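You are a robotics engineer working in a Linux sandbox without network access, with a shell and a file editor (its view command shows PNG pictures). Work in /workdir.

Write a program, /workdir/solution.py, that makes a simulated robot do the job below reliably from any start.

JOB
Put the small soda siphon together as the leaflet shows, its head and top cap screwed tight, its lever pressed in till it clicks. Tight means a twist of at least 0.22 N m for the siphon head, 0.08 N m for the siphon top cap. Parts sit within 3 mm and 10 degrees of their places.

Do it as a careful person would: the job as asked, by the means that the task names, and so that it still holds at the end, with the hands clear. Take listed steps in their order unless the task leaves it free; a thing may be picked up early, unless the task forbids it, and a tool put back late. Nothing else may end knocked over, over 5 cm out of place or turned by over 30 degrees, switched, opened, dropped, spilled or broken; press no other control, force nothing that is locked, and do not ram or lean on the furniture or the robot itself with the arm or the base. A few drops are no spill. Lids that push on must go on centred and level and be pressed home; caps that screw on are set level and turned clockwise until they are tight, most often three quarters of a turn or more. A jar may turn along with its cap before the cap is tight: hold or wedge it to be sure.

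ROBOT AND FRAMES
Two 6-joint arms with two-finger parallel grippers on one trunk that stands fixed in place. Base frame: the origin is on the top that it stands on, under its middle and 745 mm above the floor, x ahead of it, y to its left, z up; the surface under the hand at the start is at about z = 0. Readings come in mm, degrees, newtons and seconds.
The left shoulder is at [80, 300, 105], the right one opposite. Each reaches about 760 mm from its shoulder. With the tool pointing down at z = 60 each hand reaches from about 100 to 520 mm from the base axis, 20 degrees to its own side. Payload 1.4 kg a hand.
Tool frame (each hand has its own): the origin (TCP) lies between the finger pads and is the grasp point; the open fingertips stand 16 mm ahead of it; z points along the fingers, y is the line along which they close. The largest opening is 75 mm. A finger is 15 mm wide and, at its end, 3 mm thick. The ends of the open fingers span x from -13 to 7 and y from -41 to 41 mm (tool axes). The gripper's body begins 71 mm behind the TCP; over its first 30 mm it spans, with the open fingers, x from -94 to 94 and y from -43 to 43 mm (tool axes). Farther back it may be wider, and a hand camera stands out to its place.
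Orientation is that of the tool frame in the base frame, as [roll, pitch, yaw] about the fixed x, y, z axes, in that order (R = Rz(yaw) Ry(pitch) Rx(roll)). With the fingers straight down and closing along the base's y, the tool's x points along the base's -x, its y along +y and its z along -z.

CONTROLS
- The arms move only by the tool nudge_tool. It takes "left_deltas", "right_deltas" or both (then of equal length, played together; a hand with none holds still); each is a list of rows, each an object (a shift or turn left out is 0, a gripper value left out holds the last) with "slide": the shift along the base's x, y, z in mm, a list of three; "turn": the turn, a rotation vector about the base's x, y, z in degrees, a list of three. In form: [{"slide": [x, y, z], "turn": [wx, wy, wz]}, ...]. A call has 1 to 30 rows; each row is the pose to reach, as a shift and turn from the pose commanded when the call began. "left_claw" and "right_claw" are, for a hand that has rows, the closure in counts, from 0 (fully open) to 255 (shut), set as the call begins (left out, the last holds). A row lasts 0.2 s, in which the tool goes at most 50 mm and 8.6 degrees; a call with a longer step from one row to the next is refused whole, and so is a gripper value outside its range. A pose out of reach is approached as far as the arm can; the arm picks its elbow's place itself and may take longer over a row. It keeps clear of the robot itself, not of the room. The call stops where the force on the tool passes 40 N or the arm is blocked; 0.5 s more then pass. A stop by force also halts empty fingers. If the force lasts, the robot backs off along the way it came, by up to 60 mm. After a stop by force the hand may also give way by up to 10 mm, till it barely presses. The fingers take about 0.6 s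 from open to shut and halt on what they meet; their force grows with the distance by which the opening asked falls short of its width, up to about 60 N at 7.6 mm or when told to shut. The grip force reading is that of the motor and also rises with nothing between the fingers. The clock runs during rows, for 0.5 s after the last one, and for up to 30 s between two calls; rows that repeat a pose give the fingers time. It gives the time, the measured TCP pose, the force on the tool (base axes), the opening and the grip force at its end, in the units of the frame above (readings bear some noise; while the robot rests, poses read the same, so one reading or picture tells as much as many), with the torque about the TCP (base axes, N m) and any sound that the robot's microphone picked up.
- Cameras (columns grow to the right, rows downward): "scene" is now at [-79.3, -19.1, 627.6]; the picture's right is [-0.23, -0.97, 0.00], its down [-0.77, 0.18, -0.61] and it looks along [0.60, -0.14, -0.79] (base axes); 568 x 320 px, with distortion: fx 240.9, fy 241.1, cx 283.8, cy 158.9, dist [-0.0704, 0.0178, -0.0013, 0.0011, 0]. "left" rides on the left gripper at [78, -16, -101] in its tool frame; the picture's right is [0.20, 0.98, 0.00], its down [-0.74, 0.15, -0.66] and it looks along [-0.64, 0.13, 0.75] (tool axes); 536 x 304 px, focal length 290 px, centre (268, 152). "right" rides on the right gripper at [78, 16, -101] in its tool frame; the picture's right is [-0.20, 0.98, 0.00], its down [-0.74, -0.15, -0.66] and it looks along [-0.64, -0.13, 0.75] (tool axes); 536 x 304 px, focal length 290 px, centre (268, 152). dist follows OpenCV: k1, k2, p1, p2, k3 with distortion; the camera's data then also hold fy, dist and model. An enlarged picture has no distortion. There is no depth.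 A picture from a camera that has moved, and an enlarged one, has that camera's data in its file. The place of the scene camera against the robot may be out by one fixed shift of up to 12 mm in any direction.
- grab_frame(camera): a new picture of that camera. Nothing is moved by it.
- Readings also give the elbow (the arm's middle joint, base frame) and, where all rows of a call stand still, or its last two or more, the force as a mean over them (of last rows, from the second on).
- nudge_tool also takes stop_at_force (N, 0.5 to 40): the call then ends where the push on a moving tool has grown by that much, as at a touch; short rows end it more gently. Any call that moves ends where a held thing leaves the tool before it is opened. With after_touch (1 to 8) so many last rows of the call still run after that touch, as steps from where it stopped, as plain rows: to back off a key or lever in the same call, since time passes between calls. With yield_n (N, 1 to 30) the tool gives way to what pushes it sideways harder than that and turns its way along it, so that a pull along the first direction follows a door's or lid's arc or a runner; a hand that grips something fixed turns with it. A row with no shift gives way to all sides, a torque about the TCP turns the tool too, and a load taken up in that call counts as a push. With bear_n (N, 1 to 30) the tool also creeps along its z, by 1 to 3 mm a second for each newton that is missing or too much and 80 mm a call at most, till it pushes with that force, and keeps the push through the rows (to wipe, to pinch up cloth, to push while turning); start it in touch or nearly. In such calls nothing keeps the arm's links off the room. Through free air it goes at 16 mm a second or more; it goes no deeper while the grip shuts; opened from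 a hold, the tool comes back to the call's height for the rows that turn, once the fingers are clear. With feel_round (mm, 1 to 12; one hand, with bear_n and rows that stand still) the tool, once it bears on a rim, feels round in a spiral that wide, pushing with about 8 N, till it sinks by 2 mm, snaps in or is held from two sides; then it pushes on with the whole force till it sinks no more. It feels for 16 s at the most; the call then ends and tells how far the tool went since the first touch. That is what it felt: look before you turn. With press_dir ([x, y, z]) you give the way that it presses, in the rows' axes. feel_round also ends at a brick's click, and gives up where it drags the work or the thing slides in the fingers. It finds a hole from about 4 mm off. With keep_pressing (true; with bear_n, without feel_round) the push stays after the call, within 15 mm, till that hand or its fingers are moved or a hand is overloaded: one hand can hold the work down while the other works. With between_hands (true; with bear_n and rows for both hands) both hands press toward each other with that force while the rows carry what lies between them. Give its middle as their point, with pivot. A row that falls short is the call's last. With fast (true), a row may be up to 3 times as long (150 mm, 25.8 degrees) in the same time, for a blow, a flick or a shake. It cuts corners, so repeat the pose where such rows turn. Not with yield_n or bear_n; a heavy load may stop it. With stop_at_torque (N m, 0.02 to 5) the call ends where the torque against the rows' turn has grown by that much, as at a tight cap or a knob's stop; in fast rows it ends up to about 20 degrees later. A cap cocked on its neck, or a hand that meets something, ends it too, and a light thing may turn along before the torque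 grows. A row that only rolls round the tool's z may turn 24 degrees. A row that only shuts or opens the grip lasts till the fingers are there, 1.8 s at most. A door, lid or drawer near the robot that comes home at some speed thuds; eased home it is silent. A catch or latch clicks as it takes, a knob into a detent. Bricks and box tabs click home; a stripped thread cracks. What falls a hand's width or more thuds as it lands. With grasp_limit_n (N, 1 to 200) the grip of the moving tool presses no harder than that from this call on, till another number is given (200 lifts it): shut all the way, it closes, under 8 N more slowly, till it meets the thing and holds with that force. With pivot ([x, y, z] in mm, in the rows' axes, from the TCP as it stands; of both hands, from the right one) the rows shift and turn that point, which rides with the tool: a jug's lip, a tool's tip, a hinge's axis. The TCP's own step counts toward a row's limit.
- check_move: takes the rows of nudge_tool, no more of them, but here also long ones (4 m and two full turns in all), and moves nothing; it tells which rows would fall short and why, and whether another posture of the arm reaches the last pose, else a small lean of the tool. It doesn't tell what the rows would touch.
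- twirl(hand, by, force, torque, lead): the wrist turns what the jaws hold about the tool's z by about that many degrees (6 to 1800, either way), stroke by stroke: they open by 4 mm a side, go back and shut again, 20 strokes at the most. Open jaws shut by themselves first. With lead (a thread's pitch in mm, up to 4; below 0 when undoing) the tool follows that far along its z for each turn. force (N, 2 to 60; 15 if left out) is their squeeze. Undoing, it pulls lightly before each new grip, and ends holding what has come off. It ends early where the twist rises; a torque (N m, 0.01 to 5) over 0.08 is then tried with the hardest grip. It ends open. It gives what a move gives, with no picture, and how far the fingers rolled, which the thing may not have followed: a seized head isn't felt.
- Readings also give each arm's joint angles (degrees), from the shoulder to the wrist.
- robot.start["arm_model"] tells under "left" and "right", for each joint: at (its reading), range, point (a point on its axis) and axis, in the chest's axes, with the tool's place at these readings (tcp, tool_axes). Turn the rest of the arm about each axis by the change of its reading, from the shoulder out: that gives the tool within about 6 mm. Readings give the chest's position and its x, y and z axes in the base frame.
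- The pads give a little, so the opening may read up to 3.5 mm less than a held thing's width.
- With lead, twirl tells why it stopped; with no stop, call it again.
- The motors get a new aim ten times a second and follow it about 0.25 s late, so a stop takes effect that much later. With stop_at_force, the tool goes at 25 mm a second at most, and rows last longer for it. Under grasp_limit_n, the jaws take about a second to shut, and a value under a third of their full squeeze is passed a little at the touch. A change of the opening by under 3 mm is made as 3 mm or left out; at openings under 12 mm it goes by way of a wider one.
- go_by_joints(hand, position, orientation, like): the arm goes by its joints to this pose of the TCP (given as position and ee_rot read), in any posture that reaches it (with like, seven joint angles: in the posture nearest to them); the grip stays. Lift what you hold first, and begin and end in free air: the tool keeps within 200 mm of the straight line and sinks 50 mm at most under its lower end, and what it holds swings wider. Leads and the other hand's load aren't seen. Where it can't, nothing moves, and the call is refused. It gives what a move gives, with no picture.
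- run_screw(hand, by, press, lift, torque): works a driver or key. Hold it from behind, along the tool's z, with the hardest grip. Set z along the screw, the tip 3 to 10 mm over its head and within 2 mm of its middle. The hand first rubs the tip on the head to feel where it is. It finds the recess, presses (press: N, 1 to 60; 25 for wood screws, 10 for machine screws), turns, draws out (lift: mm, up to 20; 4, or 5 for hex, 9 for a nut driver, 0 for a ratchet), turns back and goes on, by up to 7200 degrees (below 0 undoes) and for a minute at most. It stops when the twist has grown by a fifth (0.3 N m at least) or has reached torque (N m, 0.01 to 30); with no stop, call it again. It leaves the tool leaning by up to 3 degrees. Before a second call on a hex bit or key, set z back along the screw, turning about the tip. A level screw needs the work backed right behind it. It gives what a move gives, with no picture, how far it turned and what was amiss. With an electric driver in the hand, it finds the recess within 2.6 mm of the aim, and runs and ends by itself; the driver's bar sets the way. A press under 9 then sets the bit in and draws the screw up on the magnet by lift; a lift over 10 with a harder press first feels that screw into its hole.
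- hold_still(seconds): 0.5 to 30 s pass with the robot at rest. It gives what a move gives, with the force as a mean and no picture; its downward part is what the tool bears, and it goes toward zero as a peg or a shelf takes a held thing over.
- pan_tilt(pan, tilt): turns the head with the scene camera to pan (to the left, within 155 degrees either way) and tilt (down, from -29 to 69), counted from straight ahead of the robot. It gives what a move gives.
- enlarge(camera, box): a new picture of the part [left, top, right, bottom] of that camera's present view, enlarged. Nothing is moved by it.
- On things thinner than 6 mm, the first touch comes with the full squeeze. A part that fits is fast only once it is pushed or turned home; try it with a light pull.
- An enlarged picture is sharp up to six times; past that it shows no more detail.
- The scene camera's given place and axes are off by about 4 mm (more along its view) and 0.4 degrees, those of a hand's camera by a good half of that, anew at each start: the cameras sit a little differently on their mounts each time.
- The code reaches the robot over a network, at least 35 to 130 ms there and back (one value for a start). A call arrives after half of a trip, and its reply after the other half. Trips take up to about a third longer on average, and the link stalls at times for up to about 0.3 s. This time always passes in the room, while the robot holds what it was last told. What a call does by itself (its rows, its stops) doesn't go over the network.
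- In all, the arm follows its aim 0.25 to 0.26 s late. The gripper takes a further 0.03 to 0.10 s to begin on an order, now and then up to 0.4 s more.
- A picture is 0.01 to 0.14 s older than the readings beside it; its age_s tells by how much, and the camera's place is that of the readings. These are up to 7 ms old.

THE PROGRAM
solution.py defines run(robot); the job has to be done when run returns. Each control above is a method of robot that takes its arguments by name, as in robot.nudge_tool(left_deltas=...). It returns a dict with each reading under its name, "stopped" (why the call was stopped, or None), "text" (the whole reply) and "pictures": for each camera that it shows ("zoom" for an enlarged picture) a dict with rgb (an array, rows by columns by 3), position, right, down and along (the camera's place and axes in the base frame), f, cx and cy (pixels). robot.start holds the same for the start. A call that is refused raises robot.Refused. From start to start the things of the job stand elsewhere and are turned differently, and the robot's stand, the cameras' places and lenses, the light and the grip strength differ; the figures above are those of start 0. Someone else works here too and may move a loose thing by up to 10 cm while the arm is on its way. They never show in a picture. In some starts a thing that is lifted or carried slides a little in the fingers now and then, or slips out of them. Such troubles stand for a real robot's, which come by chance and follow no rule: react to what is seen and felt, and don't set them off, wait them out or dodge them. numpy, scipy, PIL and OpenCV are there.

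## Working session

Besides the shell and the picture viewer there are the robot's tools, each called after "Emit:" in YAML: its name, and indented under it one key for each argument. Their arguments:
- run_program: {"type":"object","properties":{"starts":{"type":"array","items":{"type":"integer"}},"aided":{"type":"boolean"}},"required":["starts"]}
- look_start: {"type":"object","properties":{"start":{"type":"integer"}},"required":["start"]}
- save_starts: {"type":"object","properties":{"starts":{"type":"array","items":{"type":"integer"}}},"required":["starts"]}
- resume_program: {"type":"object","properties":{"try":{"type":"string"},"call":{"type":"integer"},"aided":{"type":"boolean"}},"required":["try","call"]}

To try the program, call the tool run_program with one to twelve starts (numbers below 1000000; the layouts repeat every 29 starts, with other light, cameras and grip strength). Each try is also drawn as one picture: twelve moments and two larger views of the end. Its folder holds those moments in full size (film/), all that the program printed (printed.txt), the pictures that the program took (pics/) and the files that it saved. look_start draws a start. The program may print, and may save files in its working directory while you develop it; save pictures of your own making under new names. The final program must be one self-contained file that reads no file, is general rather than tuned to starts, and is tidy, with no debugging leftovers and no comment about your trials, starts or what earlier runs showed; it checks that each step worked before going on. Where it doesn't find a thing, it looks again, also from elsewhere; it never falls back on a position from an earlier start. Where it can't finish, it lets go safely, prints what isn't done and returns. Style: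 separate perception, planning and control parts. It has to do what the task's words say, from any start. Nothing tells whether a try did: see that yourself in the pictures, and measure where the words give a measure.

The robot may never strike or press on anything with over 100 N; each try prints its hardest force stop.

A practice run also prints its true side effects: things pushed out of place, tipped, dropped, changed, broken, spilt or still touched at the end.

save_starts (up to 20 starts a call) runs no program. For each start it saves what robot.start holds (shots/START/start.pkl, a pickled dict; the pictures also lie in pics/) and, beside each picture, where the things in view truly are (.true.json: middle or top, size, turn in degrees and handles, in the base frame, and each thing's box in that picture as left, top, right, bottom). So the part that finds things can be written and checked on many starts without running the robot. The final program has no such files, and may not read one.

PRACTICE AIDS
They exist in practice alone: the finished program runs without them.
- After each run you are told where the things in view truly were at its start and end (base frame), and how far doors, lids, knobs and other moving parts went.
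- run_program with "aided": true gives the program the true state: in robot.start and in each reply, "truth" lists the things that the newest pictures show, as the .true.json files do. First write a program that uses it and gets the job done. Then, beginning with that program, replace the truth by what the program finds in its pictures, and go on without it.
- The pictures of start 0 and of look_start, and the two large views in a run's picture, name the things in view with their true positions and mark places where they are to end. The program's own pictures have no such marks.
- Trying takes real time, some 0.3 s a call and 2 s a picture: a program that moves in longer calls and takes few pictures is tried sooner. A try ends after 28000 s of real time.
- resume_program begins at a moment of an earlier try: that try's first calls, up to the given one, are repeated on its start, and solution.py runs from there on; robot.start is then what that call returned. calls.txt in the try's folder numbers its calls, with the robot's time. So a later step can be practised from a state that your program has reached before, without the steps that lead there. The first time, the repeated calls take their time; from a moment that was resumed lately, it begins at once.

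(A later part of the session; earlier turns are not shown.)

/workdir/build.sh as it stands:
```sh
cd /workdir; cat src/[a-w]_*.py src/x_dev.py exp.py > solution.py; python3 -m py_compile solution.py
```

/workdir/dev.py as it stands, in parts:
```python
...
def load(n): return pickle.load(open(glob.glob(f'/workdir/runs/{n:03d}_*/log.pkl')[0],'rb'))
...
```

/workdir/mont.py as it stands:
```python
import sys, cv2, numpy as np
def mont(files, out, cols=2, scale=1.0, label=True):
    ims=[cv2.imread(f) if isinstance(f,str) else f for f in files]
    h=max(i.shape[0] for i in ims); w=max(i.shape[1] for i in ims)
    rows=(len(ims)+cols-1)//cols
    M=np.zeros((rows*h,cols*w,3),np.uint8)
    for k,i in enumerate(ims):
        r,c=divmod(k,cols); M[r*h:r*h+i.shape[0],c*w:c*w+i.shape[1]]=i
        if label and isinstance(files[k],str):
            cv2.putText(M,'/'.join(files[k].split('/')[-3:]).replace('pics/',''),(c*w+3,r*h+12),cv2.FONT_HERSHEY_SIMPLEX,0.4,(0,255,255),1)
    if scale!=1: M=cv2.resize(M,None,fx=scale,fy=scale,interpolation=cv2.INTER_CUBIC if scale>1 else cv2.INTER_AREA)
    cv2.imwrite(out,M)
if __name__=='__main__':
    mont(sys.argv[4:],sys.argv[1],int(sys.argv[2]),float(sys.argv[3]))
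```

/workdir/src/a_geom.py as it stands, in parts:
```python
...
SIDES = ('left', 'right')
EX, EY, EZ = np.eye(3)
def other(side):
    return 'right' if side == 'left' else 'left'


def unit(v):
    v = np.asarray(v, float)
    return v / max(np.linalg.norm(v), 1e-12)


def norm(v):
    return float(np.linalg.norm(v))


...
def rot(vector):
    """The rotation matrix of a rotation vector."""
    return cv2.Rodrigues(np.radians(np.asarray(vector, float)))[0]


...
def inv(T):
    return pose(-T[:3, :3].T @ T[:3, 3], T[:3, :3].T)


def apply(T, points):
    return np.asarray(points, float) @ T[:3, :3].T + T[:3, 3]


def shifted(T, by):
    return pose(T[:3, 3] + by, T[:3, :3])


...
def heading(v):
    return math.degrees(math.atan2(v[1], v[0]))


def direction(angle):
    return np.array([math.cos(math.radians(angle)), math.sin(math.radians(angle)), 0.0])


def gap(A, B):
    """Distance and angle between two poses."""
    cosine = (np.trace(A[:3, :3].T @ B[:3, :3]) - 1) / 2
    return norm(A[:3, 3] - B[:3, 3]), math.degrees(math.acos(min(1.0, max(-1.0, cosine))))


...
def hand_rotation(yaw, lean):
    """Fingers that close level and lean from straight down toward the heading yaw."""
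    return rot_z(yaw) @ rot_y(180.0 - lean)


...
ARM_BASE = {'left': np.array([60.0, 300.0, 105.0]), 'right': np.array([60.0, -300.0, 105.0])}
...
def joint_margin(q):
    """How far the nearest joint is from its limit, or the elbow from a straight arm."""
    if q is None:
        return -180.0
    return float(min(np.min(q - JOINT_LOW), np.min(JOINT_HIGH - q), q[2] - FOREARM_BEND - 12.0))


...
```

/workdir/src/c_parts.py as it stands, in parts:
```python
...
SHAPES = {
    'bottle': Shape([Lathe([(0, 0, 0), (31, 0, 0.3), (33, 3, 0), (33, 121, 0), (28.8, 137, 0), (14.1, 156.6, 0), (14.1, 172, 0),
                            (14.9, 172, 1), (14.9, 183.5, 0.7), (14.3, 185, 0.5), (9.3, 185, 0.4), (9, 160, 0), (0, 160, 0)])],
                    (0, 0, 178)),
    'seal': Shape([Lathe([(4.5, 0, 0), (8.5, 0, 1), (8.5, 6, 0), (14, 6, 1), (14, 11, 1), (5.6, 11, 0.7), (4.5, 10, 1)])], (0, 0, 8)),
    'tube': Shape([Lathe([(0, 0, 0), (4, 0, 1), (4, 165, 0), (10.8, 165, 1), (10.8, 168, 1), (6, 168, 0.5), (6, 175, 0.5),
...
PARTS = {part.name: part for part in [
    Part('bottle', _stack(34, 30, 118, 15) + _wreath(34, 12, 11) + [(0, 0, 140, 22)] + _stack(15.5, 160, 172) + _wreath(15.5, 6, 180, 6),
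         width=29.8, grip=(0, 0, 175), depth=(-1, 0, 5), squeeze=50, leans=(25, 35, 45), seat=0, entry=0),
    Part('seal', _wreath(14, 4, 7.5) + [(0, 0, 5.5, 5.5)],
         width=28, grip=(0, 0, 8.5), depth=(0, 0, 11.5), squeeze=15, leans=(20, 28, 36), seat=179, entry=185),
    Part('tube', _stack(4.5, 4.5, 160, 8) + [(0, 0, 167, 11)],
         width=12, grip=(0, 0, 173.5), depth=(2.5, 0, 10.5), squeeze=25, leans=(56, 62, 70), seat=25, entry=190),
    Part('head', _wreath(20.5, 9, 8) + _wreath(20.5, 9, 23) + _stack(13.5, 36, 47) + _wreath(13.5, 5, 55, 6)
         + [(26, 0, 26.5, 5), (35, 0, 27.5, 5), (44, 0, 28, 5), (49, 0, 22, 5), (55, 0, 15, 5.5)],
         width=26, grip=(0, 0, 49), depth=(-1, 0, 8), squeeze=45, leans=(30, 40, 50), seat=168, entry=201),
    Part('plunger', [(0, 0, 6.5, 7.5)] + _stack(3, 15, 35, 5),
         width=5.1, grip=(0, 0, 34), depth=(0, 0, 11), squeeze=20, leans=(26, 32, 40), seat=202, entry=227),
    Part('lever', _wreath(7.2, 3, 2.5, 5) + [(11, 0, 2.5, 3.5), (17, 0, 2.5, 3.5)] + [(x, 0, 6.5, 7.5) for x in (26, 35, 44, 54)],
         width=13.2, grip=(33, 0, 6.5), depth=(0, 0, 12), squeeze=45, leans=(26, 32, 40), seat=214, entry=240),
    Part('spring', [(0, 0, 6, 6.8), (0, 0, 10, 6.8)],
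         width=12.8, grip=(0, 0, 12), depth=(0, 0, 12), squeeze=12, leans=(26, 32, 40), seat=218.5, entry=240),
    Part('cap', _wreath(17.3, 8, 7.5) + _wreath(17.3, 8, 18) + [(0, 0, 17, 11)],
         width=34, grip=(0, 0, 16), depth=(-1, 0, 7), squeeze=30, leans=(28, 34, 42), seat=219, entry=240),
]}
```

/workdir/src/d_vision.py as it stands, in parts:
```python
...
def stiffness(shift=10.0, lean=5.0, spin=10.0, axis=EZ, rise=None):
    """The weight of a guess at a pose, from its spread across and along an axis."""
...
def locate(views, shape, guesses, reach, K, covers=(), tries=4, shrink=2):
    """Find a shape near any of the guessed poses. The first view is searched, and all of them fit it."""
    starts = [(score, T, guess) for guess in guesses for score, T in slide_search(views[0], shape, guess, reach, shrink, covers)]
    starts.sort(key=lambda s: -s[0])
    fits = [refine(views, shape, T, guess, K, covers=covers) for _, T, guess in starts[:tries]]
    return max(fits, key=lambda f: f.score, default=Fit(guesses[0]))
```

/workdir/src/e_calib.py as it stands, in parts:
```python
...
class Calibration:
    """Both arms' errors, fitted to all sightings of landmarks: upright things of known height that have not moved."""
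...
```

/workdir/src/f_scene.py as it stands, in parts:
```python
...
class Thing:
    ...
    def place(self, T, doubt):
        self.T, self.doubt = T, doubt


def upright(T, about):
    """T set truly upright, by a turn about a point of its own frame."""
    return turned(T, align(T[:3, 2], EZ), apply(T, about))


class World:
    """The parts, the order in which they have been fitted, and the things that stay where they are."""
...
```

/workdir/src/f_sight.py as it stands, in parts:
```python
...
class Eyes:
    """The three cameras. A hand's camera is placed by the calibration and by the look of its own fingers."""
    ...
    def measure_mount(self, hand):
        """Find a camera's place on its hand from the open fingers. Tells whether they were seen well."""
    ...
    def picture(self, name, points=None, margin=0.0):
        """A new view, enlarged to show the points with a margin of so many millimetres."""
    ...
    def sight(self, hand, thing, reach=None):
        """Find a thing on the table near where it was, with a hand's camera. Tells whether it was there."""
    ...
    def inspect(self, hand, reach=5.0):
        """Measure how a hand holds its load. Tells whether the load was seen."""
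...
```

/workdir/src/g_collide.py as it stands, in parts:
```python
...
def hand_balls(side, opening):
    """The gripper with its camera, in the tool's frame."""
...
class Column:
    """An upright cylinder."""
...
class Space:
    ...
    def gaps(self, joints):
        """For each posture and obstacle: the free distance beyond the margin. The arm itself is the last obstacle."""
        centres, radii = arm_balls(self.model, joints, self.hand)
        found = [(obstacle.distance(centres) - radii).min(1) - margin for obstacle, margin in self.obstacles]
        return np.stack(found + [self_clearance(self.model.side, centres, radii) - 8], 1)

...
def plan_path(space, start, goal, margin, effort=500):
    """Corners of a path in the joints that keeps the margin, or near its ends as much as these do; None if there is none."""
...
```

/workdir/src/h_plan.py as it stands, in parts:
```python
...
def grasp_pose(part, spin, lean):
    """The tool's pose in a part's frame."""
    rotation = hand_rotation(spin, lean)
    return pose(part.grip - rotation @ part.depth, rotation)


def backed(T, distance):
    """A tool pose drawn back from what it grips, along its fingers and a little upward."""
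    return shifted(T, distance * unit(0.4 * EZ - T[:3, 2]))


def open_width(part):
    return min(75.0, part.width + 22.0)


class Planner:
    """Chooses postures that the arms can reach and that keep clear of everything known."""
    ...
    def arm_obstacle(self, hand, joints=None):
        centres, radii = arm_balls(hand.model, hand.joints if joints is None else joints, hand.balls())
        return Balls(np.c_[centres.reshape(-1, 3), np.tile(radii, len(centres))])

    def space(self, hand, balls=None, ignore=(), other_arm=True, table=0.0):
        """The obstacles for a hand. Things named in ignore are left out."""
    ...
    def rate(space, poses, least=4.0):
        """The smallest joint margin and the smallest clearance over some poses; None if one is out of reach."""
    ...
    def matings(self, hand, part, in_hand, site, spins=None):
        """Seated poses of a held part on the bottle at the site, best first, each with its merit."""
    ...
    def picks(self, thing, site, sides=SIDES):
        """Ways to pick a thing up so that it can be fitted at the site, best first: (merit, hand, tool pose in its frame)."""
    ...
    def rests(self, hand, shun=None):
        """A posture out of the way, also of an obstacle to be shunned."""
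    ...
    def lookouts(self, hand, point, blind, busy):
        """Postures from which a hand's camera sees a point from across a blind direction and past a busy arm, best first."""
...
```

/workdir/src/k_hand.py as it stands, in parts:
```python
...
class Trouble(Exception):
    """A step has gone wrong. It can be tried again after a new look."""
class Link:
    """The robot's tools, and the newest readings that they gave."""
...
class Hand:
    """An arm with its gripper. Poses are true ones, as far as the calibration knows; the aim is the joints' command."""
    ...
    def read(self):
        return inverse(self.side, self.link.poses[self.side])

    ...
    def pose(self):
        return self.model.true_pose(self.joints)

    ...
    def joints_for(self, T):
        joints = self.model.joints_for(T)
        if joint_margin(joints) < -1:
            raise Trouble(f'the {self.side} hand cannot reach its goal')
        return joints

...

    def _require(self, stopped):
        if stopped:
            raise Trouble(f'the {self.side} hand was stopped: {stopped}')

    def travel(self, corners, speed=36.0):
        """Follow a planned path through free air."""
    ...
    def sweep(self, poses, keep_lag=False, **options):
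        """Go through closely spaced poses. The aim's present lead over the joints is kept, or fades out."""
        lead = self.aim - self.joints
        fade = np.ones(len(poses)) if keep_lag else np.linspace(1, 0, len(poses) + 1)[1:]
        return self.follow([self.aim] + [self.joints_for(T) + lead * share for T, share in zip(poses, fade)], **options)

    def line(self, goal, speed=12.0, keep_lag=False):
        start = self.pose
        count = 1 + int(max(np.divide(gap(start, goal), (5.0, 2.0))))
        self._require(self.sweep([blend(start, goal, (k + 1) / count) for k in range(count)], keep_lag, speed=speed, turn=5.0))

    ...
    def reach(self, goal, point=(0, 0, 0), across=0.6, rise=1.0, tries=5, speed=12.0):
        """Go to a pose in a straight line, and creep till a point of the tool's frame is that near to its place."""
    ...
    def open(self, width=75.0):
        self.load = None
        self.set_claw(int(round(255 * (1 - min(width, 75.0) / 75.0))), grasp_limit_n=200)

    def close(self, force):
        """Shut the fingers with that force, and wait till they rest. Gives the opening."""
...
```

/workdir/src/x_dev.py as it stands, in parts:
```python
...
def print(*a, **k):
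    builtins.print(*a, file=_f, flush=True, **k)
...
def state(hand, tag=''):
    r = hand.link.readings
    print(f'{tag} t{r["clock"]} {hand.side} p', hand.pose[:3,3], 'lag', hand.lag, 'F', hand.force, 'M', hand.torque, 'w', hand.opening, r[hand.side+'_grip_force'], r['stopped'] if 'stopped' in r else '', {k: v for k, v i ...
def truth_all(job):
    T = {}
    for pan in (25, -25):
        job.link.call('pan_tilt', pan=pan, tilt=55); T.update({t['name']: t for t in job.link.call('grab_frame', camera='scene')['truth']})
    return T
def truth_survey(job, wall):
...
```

```bash
cd /workdir; cat > off.py <<'EOF'
import glob,pickle,sys
for _f in sorted(glob.glob('/workdir/src/[a-w]_*.py')): exec(compile(open(_f).read(),_f,'exec'))
from mont import mont
np.set_printoptions(precision=2,suppress=True,linewidth=200)
def trace(*a,**k): pass
class Fake:
    def __init__(s,n=15): s.start=pickle.load(open(f'/workdir/shots/{n}/start.pkl','rb'))
EOF
cat > m12.py <<'EOF'
exec(open('off.py').read())
link=Link(Fake()); cal=Calibration(); hands={s:Hand(link,cal.models[s]) for s in SIDES}; w=World(); P=Planner(w,hands)
h=hands['right']
for site in [(240,0),(300,0),(360,0),(420,0),(480,0),(330,80),(330,-80),(400,100),(400,-100)]:
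    site=np.array([*site,0.]); print('SITE',site[:2],'radial %.0f r %.0f'%(heading(site-ARM_BASE['right']),norm((site-ARM_BASE['right'])[:2])))
    sp=P.space(h,hand_balls('right',40),other_arm=False)
    for name in ('head','cap'):
        out=[]
        for L in (20,25,30,35,40,50,60):
            ok=[]
            for yaw in range(-120,180,5):
                r=P.rate(sp,[pose(site+EZ*PARTS[name].seat)@grasp_pose(PARTS[name],yaw,L)])
                if r and r[1]>5: ok.append(yaw)
            out.append(f'L{L}:'+(f'{ok[0]}..{ok[-1]}({5*len(ok)})' if ok else '-'))
        print('  ',name,*out)
    sp=P.space(h,hand_balls('right',70),other_arm=False); sp.obstacles.append((Column(site,61,205,176),0))
    for L,z in ((90,112),(80,100),(70,80),(60,60),(-90,110),(-80,100),(-70,85)):
        ok=[]
        for yaw in range(-180,180,10):
            R=hand_rotation(yaw if L>0 else yaw+180,L); r=P.rate(sp,[pose(site+EZ*z-R[:,2]*7,R)])
            if r and r[1]>0: ok.append(f'{yaw}({r[0]:.0f},{r[1]:.0f})')
        print('   hold',L,z,*ok)
    out=[]
    for name,part in PARTS.items():
        for L in part.leans+((60,76,92,104,-60,-76) if name=='head' else ()):
            m=P.matings(h,part,inv(grasp_pose(part,0,L)),site); out.append(f'{name}{L}:{len(m)*10}')
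    print('  ',*out[3:])
EOF
time python3 m12.py
```

```text
SITE [240.   0.] radial 59 r 350
   head L20:30..85(60) L25:15..100(90) L30:5..110(110) L35:0..115(120) L40:0..120(125) L50:-5..120(130) L60:-5..120(130)
   cap L20:- L25:25..90(70) L30:15..105(95) L35:10..110(105) L40:5..115(115) L50:0..120(125) L60:-5..120(130)
   hold 90 112 10(11,5) 20(17,5) 30(11,5) 40(7,5) 50(4,5) 70(5,5) 80(8,5) 90(12,5) 100(15,5) 110(8,5)
   hold 80 100
   hold 70 80
   hold 60 60
   hold -90 110
   hold -80 100 -10(12,0) 120(8,19)
   hold -70 85 -20(7,4) -10(21,4) 0(19,4) 120(18,4) 130(21,4)
   seal20:70 seal28:110 seal36:120 tube56:70 tube62:90 tube70:100 head30:60 head40:100 head50:110 head60:120 head76:130 head92:110 head104:70 head-60:30 head-76:20 plunger26:0 plunger32:50 plunger40:90 lever26:0 lever32:70 lever40:100 spring26:0 spring32:60 spring40:90 cap28:20 cap34:70 cap42:100
SITE [300.   0.] radial 51 r 384
   head L20:40..60(25) L25:15..90(80) L30:0..100(105) L35:-5..105(115) L40:-10..110(125) L50:-10..115(130) L60:-15..115(135)
   cap L20:- L25:25..75(55) L30:10..90(85) L35:0..100(105) L40:-5..105(115) L50:-10..110(125) L60:-10..115(130)
   hold 90 112 0(11,5) 10(20,5) 20(19,5) 30(15,5) 40(12,5) 50(10,5) 60(11,5) 70(14,5) 80(17,5) 90(17,5) 100(14,5)
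   hold 80 100
   hold 70 80
   hold 60 60
   hold -90 110
   hold -80 100 -20(11,13) -10(9,19) 110(6,19) 120(10,17)
   hold -70 85 -20(20,4) -10(19,4) 110(16,4) 120(19,4) 130(4,4)
   seal20:50 seal28:100 seal36:120 tube56:60 tube62:90 tube70:110 head30:50 head40:90 head50:110 head60:130 head76:130 head92:110 head104:70 head-60:20 head-76:20 plunger26:0 plunger32:30 plunger40:90 lever26:0 lever32:50 lever40:90 spring26:0 spring32:50 spring40:90 cap28:0 cap34:70 cap42:90
SITE [360.   0.] radial 45 r 424
   head L20:- L25:20..70(55) L30:5..85(85) L35:-5..95(105) L40:-10..100(115) L50:-15..105(125) L60:-20..110(135)
   cap L20:- L25:- L30:15..75(65) L35:0..85(90) L40:-5..95(105) L50:-15..105(125) L60:-20..105(130)
   hold 90 112 -10(10,5) 0(22,5) 10(21,5) 20(20,5) 30(19,5) 40(18,5) 50(18,5) 60(18,5) 70(18,5) 80(19,5) 90(20,5) 100(10,5)
   hold 80 100
   hold 70 80
   hold 60 60
   hold -90 110
   hold -80 100 -20(9,19) 110(8,19)
   hold -70 85 -30(15,4) -20(19,4) 110(18,4) 120(12,4)
   seal20:0 seal28:80 seal36:110 tube56:30 tube62:80 tube70:100 head30:0 head40:80 head50:110 head60:120 head76:140 head92:120 head104:80 head-60:20 head-76:20 plunger26:0 plunger32:0 plunger40:80 lever26:0 lever32:0 lever40:80 spring26:0 spring32:0 spring40:80 cap28:0 cap34:40 cap42:80
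SITE [420.   0.] radial 40 r 469
   head L20:- L25:- L30:20..60(45) L35:0..80(85) L40:-10..85(100) L50:-20..95(120) L60:-25..100(130)
   cap L20:- L25:- L30:- L35:10..70(65) L40:0..80(85) L50:-15..95(115) L60:-20..100(125)
   hold 90 112 -20(7,5) -10(18,5) 0(25,5) 10(23,5) 20(21,5) 30(20,5) 40(20,5) 50(20,5) 60(21,5) 70(22,5) 80(23,5) 90(18,5) 100(7,5)
   hold 80 100
   hold 70 80
   hold 60 60
   hold -90 110
   hold -80 100 -30(9,19) 110(8,19)
   hold -70 85 -30(19,4) -20(5,4) 100(6,4) 110(18,4)
   seal20:0 seal28:30 seal36:90 tube56:0 tube62:50 tube70:90 head30:0 head40:50 head50:100 head60:110 head76:130 head92:130 head104:90 head-60:20 head-76:0 plunger26:0 plunger32:0 plunger40:30 lever26:0 lever32:0 lever40:0 spring26:0 spring32:0 spring40:50 cap28:0 cap34:0 cap42:70
SITE [480.   0.] radial 36 r 516
   head L20:- L25:- L30:- L35:- L40:10..60(55) L50:-10..80(95) L60:-20..90(115)
   cap L20:- L25:- L30:- L35:- L40:30..40(15) L50:-5..75(85) L60:-20..90(115)
   hold 90 112 -20(14,5) -10(26,5) 0(29,5) 10(26,5) 20(25,5) 30(24,5) 40(24,5) 50(24,5) 60(25,5) 70(27,5) 80(26,5) 90(15,5) 100(4,5)
   hold 80 100
   hold 70 80
   hold 60 60
   hold -90 110
   hold -80 100 -30(4,19)
   hold -70 85 -30(14,4) 100(12,4) 110(5,4)
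   seal20:0 seal28:0 seal36:20 tube56:0 tube62:0 tube70:60 head30:0 head40:0 head50:60 head60:100 head76:120 head92:130 head104:100 head-60:0 head-76:20 plunger26:0 plunger32:0 plunger40:0 lever26:0 lever32:0 lever40:0 spring26:0 spring32:0 spring40:0 cap28:0 cap34:0 cap42:0
SITE [330.  80.] radial 55 r 466
   head L20:- L25:- L30:30..80(55) L35:15..95(85) L40:5..105(105) L50:-5..110(120) L60:-10..115(130)
   cap L20:- L25:- L30:- L35:25..85(65) L40:10..95(90) L50:0..110(115) L60:-5..115(125)
   hold 90 112 0(13,5) 10(25,5) 20(24,5) 30(22,5) 40(21,5) 50(20,5) 60(20,5) 70(20,5) 80(21,5) 90(22,5) 100(23,5) 110(12,5)
   hold 80 100
   hold 70 80
   hold 60 60
   hold -90 110
   hold -80 100 -10(10,19) 120(8,19)
   hold -70 85 -20(15,4) -10(18,4) 120(18,4) 130(9,4)
   seal20:0 seal28:40 seal36:100 tube56:0 tube62:40 tube70:80 head30:0 head40:60 head50:100 head60:120 head76:140 head92:120 head104:80 head-60:0 head-76:20 plunger26:0 plunger32:0 plunger40:40 lever26:0 lever32:0 lever40:0 spring26:0 spring32:0 spring40:60 cap28:0 cap34:0 cap42:60
SITE [330. -80.] radial 39 r 348
   head L20:10..65(60) L25:-5..85(95) L30:-15..90(110) L35:-20..95(120) L40:-20..100(125) L50:-25..100(130) L60:-25..100(130)
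   cap L20:- L25:5..70(70) L30:-5..85(95) L35:-10..90(105) L40:-15..95(115) L50:-20..100(125) L60:-25..100(130)
   hold 90 112 -10(11,5) 0(16,5) 10(11,5) 20(7,5) 30(4,5) 50(5,5) 60(8,5) 70(12,5) 80(16,5) 90(8,5)
   hold 80 100
   hold 70 80
   hold 60 60
   hold -90 110
   hold -80 100 -30(12,11) -20(9,19) 100(8,19) 110(5,4)
   hold -70 85 -40(7,4) -30(21,4) -20(19,4) 100(18,4) 110(21,4)
   seal20:70 seal28:110 seal36:130 tube56:70 tube62:90 tube70:100 head30:60 head40:100 head50:110 head60:120 head76:130 head92:110 head104:70 head-60:30 head-76:20 plunger26:0 plunger32:50 plunger40:90 lever26:0 lever32:70 lever40:110 spring26:0 spring32:60 spring40:90 cap28:20 cap34:70 cap42:100
SITE [400. 100.] radial 50 r 525
   head L20:- L25:- L30:- L35:- L40:30..65(40) L50:5..95(95) L60:-5..105(115)
   cap L20:- L25:- L30:- L35:- L40:- L50:10..90(85) L60:0..100(105)
   hold 90 112 -10(10,5) 0(21,5) 10(31,5) 20(28,5) 30(26,5) 40(25,5) 50(24,5) 60(25,5) 70(25,5) 80(27,5) 90(29,5) 100(20,5) 110(9,5)
   hold 80 100
   hold 70 80
   hold 60 60
   hold -90 110
   hold -80 100 -20(9,19) 120(8,19)
   hold -70 85 -20(19,4) 120(18,4)
   seal20:0 seal28:0 seal36:0 tube56:0 tube62:0 tube70:50 head30:0 head40:0 head50:50 head60:90 head76:130 head92:130 head104:100 head-60:10 head-76:0 plunger26:0 plunger32:0 plunger40:0 lever26:0 lever32:0 lever40:0 spring26:0 spring32:0 spring40:0 cap28:0 cap34:0 cap42:0
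SITE [ 400. -100.] radial 30 r 394
   head L20:- L25:-5..65(75) L30:-15..75(95) L35:-25..85(115) L40:-30..90(125) L50:-30..90(125) L60:-35..95(135)
   cap L20:- L25:10..50(45) L30:-10..70(85) L35:-15..75(95) L40:-25..85(115) L50:-30..90(125) L60:-35..95(135)
   hold 90 112 -20(13,5) -10(20,5) 0(19,5) 10(17,5) 20(14,5) 30(13,5) 40(14,5) 50(16,5) 60(17,5) 70(18,5) 80(14,5)
   hold 80 100
   hold 70 80
   hold 60 60
   hold -90 110
   hold -80 100 -40(11,18) -30(10,19) 90(7,19) 100(10,17)
   hold -70 85 -40(20,4) -30(18,4) 90(17,4) 100(19,4)
   seal20:30 seal28:90 seal36:110 tube56:50 tube62:90 tube70:110 head30:30 head40:90 head50:110 head60:130 head76:130 head92:110 head104:70 head-60:20 head-76:20 plunger26:0 plunger32:30 plunger40:90 lever26:0 lever32:30 lever40:90 spring26:0 spring32:50 spring40:90 cap28:0 cap34:70 cap42:90
real	0m2.669s
user	0m2.374s
sys	0m0.160s
```

```bash
cd /workdir; python3 - <<'EOF'
s=open('src/c_parts.py').read()
s=s.replace("leans=(20, 28, 36)","leans=(26, 32, 38)").replace("leans=(56, 62, 70)","leans=(60, 66, 72)").replace("leans=(30, 40, 50)","leans=(40, 50, 60)")
s=s.replace("leans=(26, 32, 40)","leans=(36, 41, 47)").replace("leans=(28, 34, 42)","leans=(38, 44, 52)")
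s=s.replace("grip=(0, 0, 8.5), depth=(0, 0, 11.5)","grip=(0, 0, 8.7), depth=(1, 0, 11.5)")
s=s.replace("grip=(0, 0, 34), depth=(0, 0, 11)","grip=(0, 0, 33.5), depth=(1, 0, 10.5)")
s=s.replace("grip=(33, 0, 6.5), depth=(0, 0, 12)","grip=(35, 0, 7.5), depth=(1, 0, 12)")
s=s.replace("grip=(0, 0, 12), depth=(0, 0, 12)","grip=(0, 0, 12), depth=(1.5, 0, 11.5)")
open('src/c_parts.py','w').write(s)
EOF
cat > src/m_moves.py <<'EOF'


# =====================================================================================
# Control: moving through the room, picking up and putting down
# =====================================================================================

class Mover:
    """The two arms at work among the things."""

    def __init__(self, robot):
        self.link = Link(robot)
        self.world = World()
        self.calibration = Calibration()
        self.hands = {side: Hand(self.link, self.calibration.models[side]) for side in SIDES}
        self.eyes = Eyes(self.link, self.hands, self.calibration, self.world)
        self.planner = Planner(self.world, self.hands)

    def partner(self, hand):
        return self.hands[other(hand.side)]

    def rise(self, hand, height=285.0):
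        """Straight up from whatever is between the fingers, leaning no more than the wrist needs."""
        start, lean, poses = hand.pose, 0.0, []
        axis = direction(heading(start[:3, 3] - ARM_BASE[hand.side]) - 90)
        for z in np.arange(start[2, 3] + 5, height, 5.0):
            while True:
                T = pose((*start[:2, 3], z), rot(axis * lean) @ start[:3, :3])
                if joint_margin(hand.model.joints_for(T)) > 3 or lean > 60:
                    break
                lean += 0.5
            poses.append(T)
        if poses:
            hand.require(hand.sweep(poses, speed=25.0))

    def go(self, hand, goal, ignore=(), margin=22.0, speed=36.0):
        """Take an arm to a posture on a free path. The other arm makes way if it has to."""
        partner = self.partner(hand)
        if partner.load is None and self.planner.space(hand, ignore=ignore).gaps(goal)[0, -2] < 12:
            self.rest(partner, self.planner.arm_obstacle(hand, goal))
        for wanted in (margin, margin / 2):
            path = plan_path(self.planner.space(hand, ignore=ignore), hand.joints, goal, wanted)
            if path is not None:
                return hand.travel(path, speed)
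        raise Trouble(f'no free path for the {hand.side} arm')

    def rest(self, hand, shun=None):
        goal = self.planner.rests(hand, shun)
        if np.abs(goal - hand.joints).max() > 4:
            path = plan_path(self.planner.space(hand), hand.joints, goal, 22.0) or plan_path(self.planner.space(hand), hand.joints, goal, 8.0)
            if path is None:
                raise Trouble(f'the {hand.side} arm cannot get out of the way')
            hand.travel(path)

    def pick(self, thing, site, sides=SIDES):
        """Pick a thing up from the table in a way that suits its place in the siphon. Gives the hand."""
        part = thing.part
        for _ in range(4):
            options = self.planner.picks(thing, site, sides)
            if not options:
                raise Trouble(f'no way to grip the {thing.name}')
            merit, hand, grasp = options[0]
            print('pick', thing.name, hand.side, len(options), merit, hand.model.joints_for(thing.T @ grasp))
            hand.open(75)
            self.go(hand, hand.joints_for(backed(thing.T @ grasp, 50)))
            planned = thing.T
            if not self.eyes.sight(hand, thing):
                raise Trouble(f'the {thing.name} is not where it was')
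            if np.all(np.less(gap(planned, thing.T), (25, 20))):
                break
        hand.open(open_width(part))
        hand.line(backed(thing.T @ grasp, 22))
        if not self.eyes.sight(hand, thing, 5):
            raise Trouble(f'the {thing.name} is not where it was')
        hand.reach(thing.T @ grasp, part.depth, across=0.7, rise=0.7, speed=8)
        state(hand, 'at grasp')
        in_hand = inv(hand.pose) @ thing.T
        opening = hand.close(part.squeeze)
        state(hand, 'closed')
        if not part.width - 5 < opening < part.width + 3:
            hand.open(open_width(part))
            hand.line(backed(hand.pose, 40))
            raise Trouble(f'the grip on the {thing.name} failed')
        thing.in_hand = shifted(in_hand, -EY * apply(in_hand, part.grip)[1])
        hand.load, thing.T, thing.landmark = thing, None, None
        return hand
EOF
sed -i 's/_require/require/g' src/k_hand.py
cat > exp.py <<'EOF'
def run(robot):
    m = Mover(robot); w = m.world
    for h in m.hands.values(): m.rise(h); print(m.eyes.measure_mount(h), m.eyes.mounts[h.side][:3,3])
    for h in m.hands.values(): h.travel([h.joints, np.array([(55 if h.side=='left' else 0),-25,90,55,0,0.])])
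    truth_survey(m, [-1,0,0,660])
    site=np.array([300,-10,0.])
    b=w.bottle
    m.planner.matings_=m.planner.matings; m.planner.matings=lambda h,p,*a: [(0,None)] if p.name=='bottle' else m.planner.matings_(h,p,*a)
    h=m.pick(b,site)
    h.line(shifted(h.pose,EZ*25),speed=8); state(h,'lifted'); m.eyes.inspect(h); print(b.in_hand)
    B=h.pose@b.in_hand; print(B)
    goal=pose(site+EZ*25,upright(B,(0,0,0))[:3,:3])
    h.line(goal@inv(b.in_hand),speed=20); state(h,'carried'); m.eyes.inspect(h)
    for z in (8,4,2,0,-2,-4):
        h.line(pose(site+EZ*z,goal[:3,:3])@inv(b.in_hand),speed=6,keep_lag=z<8); state(h,f'z{z}'); print((h.pose@b.in_hand)[:3,3])
    b.place(upright(h.pose@b.in_hand,(0,0,0)),2); b.T[2,3]=0
    h.open(55); state(h,'open'); h.line(backed(h.pose,35)); m.eyes.sight(h,b); print(b.T)
    seal=w.things['seal']
    h=m.pick(seal,site)
    h.line(shifted(h.pose,EZ*25),speed=8); state(h,'lifted'); print(seal.in_hand); m.eyes.inspect(h); print(seal.in_hand)
    seat=m.planner.matings(h,seal.part,seal.in_hand,b.T[:3,3])[0][1]
    def tool(z): return pose((*b.T[:2,3],z),seat[:3,:3])@inv(seal.in_hand)
    m.go(h,h.joints_for(tool(205)))
    m.eyes.inspect(h); m.eyes.sight(h,b)
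    o=m.partner(h); P=b.T[:3,3]+EZ*188
    L=m.planner.lookouts(o,P,heading(h.pose[:3,2]),m.planner.arm_obstacle(h,np.array([h.joints,h.joints_for(tool(179))]))); print(len(L),L[0])
    m.go(o,L[0][1]); m.eyes.sight(o,b)
    def watch(tag):
        v=m.eyes.picture(o.side,[P-EZ*25,P+EZ*25],8); S=h.pose@seal.in_hand
        f=locate([v],SHAPES['bottle'],[b.T],5,stiffness(5,1,1),[(SHAPES['seal'],S)]); g=locate([v],SHAPES['seal'],[S],4,stiffness(4,3,1),[(SHAPES['bottle'],f.T)])
        trace(tag,v,[(SHAPES['bottle'],f.T),(SHAPES['seal'],g.T)],g); print(tag,'watcher d',g.position-apply(f.T,(0,0,185)),'model d',S[:3,3]-b.T[:3,3]-EZ*185,'view',unit(P-v.eye))
    h.reach(tool(191),seal.in_hand[:3,3]); m.eyes.inspect(h,2); m.eyes.sight(h,b,4); watch('191')
    h.reach(tool(188),seal.in_hand[:3,3],across=.3); watch('188')
    for z in (186,184,182,180,178,176,174):
        h.line(tool(z),keep_lag=True); state(h,f'z{z}'); watch(f'z{z}')
    h.line(h.pose); state(h,'relax'); h.open(45); watch('open'); h.line(backed(h.pose,30)); m.eyes.sight(h,b,5)
    trace('end',m.eyes.picture(o.side,[P-EZ*25,P+EZ*25],8),[])
    h.close(40); print(truth_all(m)['neck seal'])
EOF
sh build.sh
```

```text
(no output)
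```

Emit:
run_program:
  starts: [15]
  aided: true

```text
start 15: the program crashed; ended at 60 s after 53 calls; force stops 0; side effects: none; picture: runs/011_start15/film.png
truly, at the start (base frame, mm): small siphon bottle middle [478.0, -17.0, 93.0], turned -20.0 degrees; neck seal middle [219.0, 100.0, 6.0], turned -179.0 degrees; dip tube middle [407.0, 160.0, 100.0], turned -113.0 degrees; valve plunger middle [174.0, -135.0, 19.0], turned 61.0 degrees; siphon head middle [132.0, 83.0, 15.0], turned 166.0 degrees; siphon lever middle [349.0, -91.0, 7.0], turned 28.0 degrees; siphon top cap middle [517.0, -291.0, 14.0], turned -64.0 degrees; tube stand middle [407.0, 160.0, 25.0], turned -113.0 degrees; siphon leaflet middle [599.0, 345.0, 133.0], turned -90.0 degrees; bicarbonate box middle [655.0, -570.0, 85.0], turned -100.0 degrees
truly, at the end (base frame, mm): small siphon bottle middle [298.0, -17.0, 93.0], turned -20.0 degrees; neck seal middle [220.0, 101.0, 6.0], turned -180.0 degrees; dip tube middle [407.0, 160.0, 100.0], turned -113.0 degrees; valve plunger middle [174.0, -135.0, 19.0], turned 61.0 degrees; siphon head middle [132.0, 83.0, 15.0], turned 166.0 degrees; tube stand middle [407.0, 160.0, 25.0], turned -113.0 degrees
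Traceback (most recent call last):
  File "solution.py", line 1559, in run
    h=m.pick(seal,site)
  File "solution.py", line 1495, in pick
    raise Trouble(f'the grip on the {thing.name} failed')
<run_path>.Trouble: the grip on the seal failed
```

```bash
cd /workdir; cat > last.sh <<'EOF'
ls -d /workdir/runs/* | tail -${1:-1}
EOF
cat $(sh last.sh)/out.txt
```

```text
True [  75.78  -16.82 -100.29]
True [  79.59   15.33 -101.47]
bottle {'name': 'small siphon bottle', 'centre': [478.0, -17.0, 93.0], 'size': [66.0, 66.0, 185.0], 'yaw': -20.0, 'tilt': 0, 'foot_top_z': [0.0, 185.0]}
seal {'name': 'neck seal', 'centre': [219.0, 100.0, 6.0], 'size': [28.0, 28.0, 11.0], 'yaw': -179.0, 'tilt': 0, 'foot_top_z': [0.0, 11.0]}
tube {'name': 'dip tube', 'centre': [407.0, 160.0, 100.0], 'size': [22.0, 22.0, 176.0], 'yaw': -113.0, 'tilt': 0, 'foot_top_z': [12.0, 188.0]}
head {'name': 'siphon head', 'centre': [132.0, 83.0, 15.0], 'size': [79.0, 40.0, 59.0], 'yaw': 166.0, 'tilt': 89, 'foot_top_z': [-16.0, 45.0]}
plunger {'name': 'valve plunger', 'centre': [174.0, -135.0, 19.0], 'size': [14.0, 14.0, 38.0], 'yaw': 61.0, 'tilt': 0, 'foot_top_z': [0.0, 38.0]}
lever {'name': 'siphon lever', 'centre': [349.0, -91.0, 7.0], 'size': [67.0, 14.0, 14.0], 'yaw': 28.0, 'tilt': 0, 'foot_top_z': [0.0, 14.0]}
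spring {'name': 'valve spring', 'centre': [324.0, -139.0, 8.0], 'size': [13.0, 13.0, 15.0], 'yaw': 79.0, 'tilt': 0, 'foot_top_z': [0.0, 15.0]}
cap {'name': 'siphon top cap', 'centre': [517.0, -291.0, 14.0], 'size': [34.0, 34.0, 28.0], 'yaw': -64.0, 'tilt': 0, 'foot_top_z': [0.0, 28.0]}
pick bottle right 17 25.9084551091188 [34.39 31.35 55.13 57.82  2.08  3.66]
  # 1 sight bottle 0.73 n98 [474.01 -15.03  -5.7 ] axis [ 1.73 -0.3 ]
  # 2 sight bottle 0.68 n176 [479.52 -12.74   0.1 ] axis [-0.04 -0.33]
at grasp t25.7 right p [476.37 -17.49 176.2 ] lag [ 0.19  0.41 -3.55] F [-0.3  0.9 -1. ] M [ 0.01  0.01 -0.01] w 52.1 0.1 None {}
closed t27.4 right p [476.24 -17.19 176.29] lag [ 0.19  0.51 -3.45] F [1.2 0.8 0.7] M [-0.07 -0.04 -0.02] w 28.6 54.0 None {}
lifted t29.1 right p [470.02 -21.49 183.37] lag [ -6.71  -4.15 -17.76] F [ 1.5 -0.3 -4.8] M [ 0.05 -0.1   0.02] w 28.6 54.4 None {}
  # 3 inspect bottle 0.67 n154 [462.6  -23.96   8.11] axis [3.13 1.39]
[[ -0.71  -0.42  -0.56  96.07]
 [ -0.5    0.86  -0.01   1.78]
 [  0.49   0.28  -0.83 146.61]
 [  0.     0.     0.     1.  ]]
[[  1.    -0.08   0.05 462.6 ]
 [  0.08   1.     0.02 -23.96]
 [ -0.06  -0.02   1.     8.11]
 [  0.     0.     0.     1.  ]]
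carried t32.2 right p [293.12 -15.94 184.93] lag [ -4.85  -3.69 -15.19] F [ 1.2 -1.1 -4.5] M [0.08 0.03 0.12] w 28.6 54.5 None {}
  # 4 inspect bottle 0.72 n153 [288.51 -22.69   9.21] axis [2.6  2.79]
z8 t34.1 right p [290.57 -19.07 176.86] lag [-6.52 -6.6  -6.6 ] F [1.6 1.9 1.9] M [-0.11  0.17  0.06] w 28.6 54.4 None {}
[287.5  -24.63   1.33]
z4 t35.2 right p [296.41 -11.45 175.67] lag [ -5.26  -6.52 -11.2 ] F [-3.  -3.3 -5.3] M [-0.06  0.09 -0.07] w 28.6 53.9 None {}
[299.12  -9.57   0.06]
z2 t36.0 right p [295.99 -11.75 176.18] lag [ -6.73  -5.14 -12.64] F [3.9 6.4 2.5] M [-0.01  0.26  0.01] w 28.6 54.4 None {}
[299.09  -9.93   0.57]
z0 t36.7 right p [295.12 -12.31 175.69] lag [ -7.42  -5.73 -12.57] F [ 1.5  2.2 -0.1] M [-0.03  0.13  0.05] w 28.6 53.8 None {}
[298.59  -9.34   0.1 ]
z-2 t37.7 right p [295.13 -12.99 175.41] lag [ -8.99  -6.3  -10.76] F [-4.9 -6.3 -7.9] M [ 0.03  0.09 -0.03] w 28.6 53.9 None {}
[299.26  -9.91  -0.17]
z-4 t38.7 right p [295.04 -12.67 175.3 ] lag [-9.84 -7.28 -7.01] F [0.7 0.7 2. ] M [-0.13  0.31  0.03] w 28.6 54.0 None {}
[299.03  -9.38  -0.27]
open t39.6 right p [301.67  -6.94 180.2 ] lag [-3.14 -1.38 -2.21] F [0.3 0.1 0.2] M [-0.05  0.06 -0.03] w 54.6 0.0 None {}
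  # 5 sight bottle 0.72 n123 [296.85 -10.54  -0.51] axis [ 0.41 -0.82]
[[  1.    -0.09  -0.   298.35]
 [  0.09   1.     0.   -13.29]
 [ -0.     0.     1.    -0.15]
 [  0.     0.     0.     1.  ]]
pick seal right 40 35.529167984040406 [ 69.67  23.5  100.39  32.24   9.7   24.92]
  # 6 sight seal 0.85 n186 [218.25 105.95   0.93] axis [-0.34 -0.86]
  # 7 sight seal 0.77 n445 [217.3  104.52   0.12] axis [ 0.1  -0.56]
at grasp t53.9 right p [215.98 100.03  18.39] lag [-0.81 -1.86 -3.37] F [ 0.  -1.3 -0.9] M [-0.01 -0.03 -0.01] w 49.6 0.1 None {}
closed t57.7 right p [216.09 102.05  20.27] lag [-0.61  0.14 -1.47] F [ 0.1  1.1 -0.2] M [ 0.   -0.03  0.02] w 18.5 10.0 None {}
```

```bash
cd /workdir; cat > tr.py <<'EOF'
import sys,glob
from mont import mont
run=sorted(glob.glob('/workdir/runs/*'))[-1] if sys.argv[1]=='-' else sorted(glob.glob(f'/workdir/runs/{sys.argv[1]}*'))[0]
ns=[]
for a in sys.argv[4:]:
    if '-' in a: x,y=a.split('-'); ns+=range(int(x),int(y)+1)
    else: ns.append(int(a))
fs=[f for n in ns for f in glob.glob(f'{run}/tr/{n:03d}.jpg')]
mont(fs,'/workdir/tmp/a.png',int(sys.argv[2]),float(sys.argv[3]),label=False)
EOF
python3 tr.py - 3 0.7 1-7; cat runs/011_start15/calls.txt | tail -12
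```

```text
42 48.1 s nudge_tool
43 48.2 s enlarge
44 50.0 s nudge_tool
45 50.9 s nudge_tool
46 51.6 s nudge_tool
47 52.4 s nudge_tool
48 53.2 s nudge_tool
49 53.9 s nudge_tool
50 56.9 s nudge_tool
51 57.7 s nudge_tool
52 58.6 s nudge_tool
53 60.2 s nudge_tool
```

View /workdir/tmp/a.png

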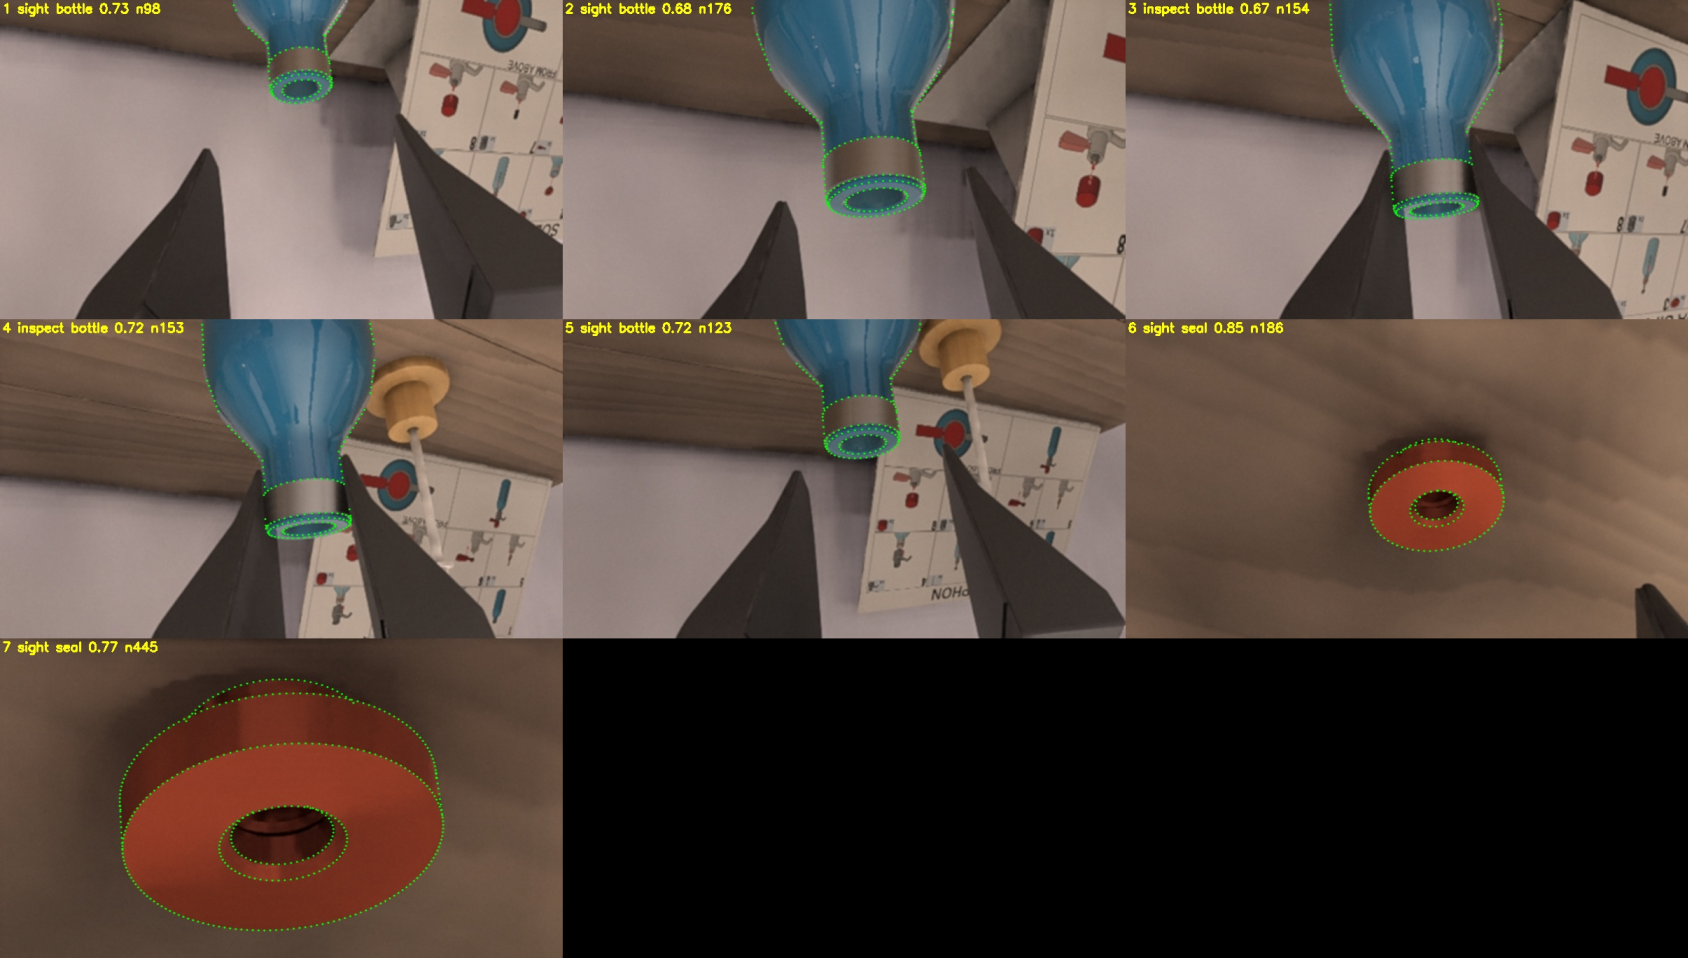

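View /workdir/runs/011_start15/film.png

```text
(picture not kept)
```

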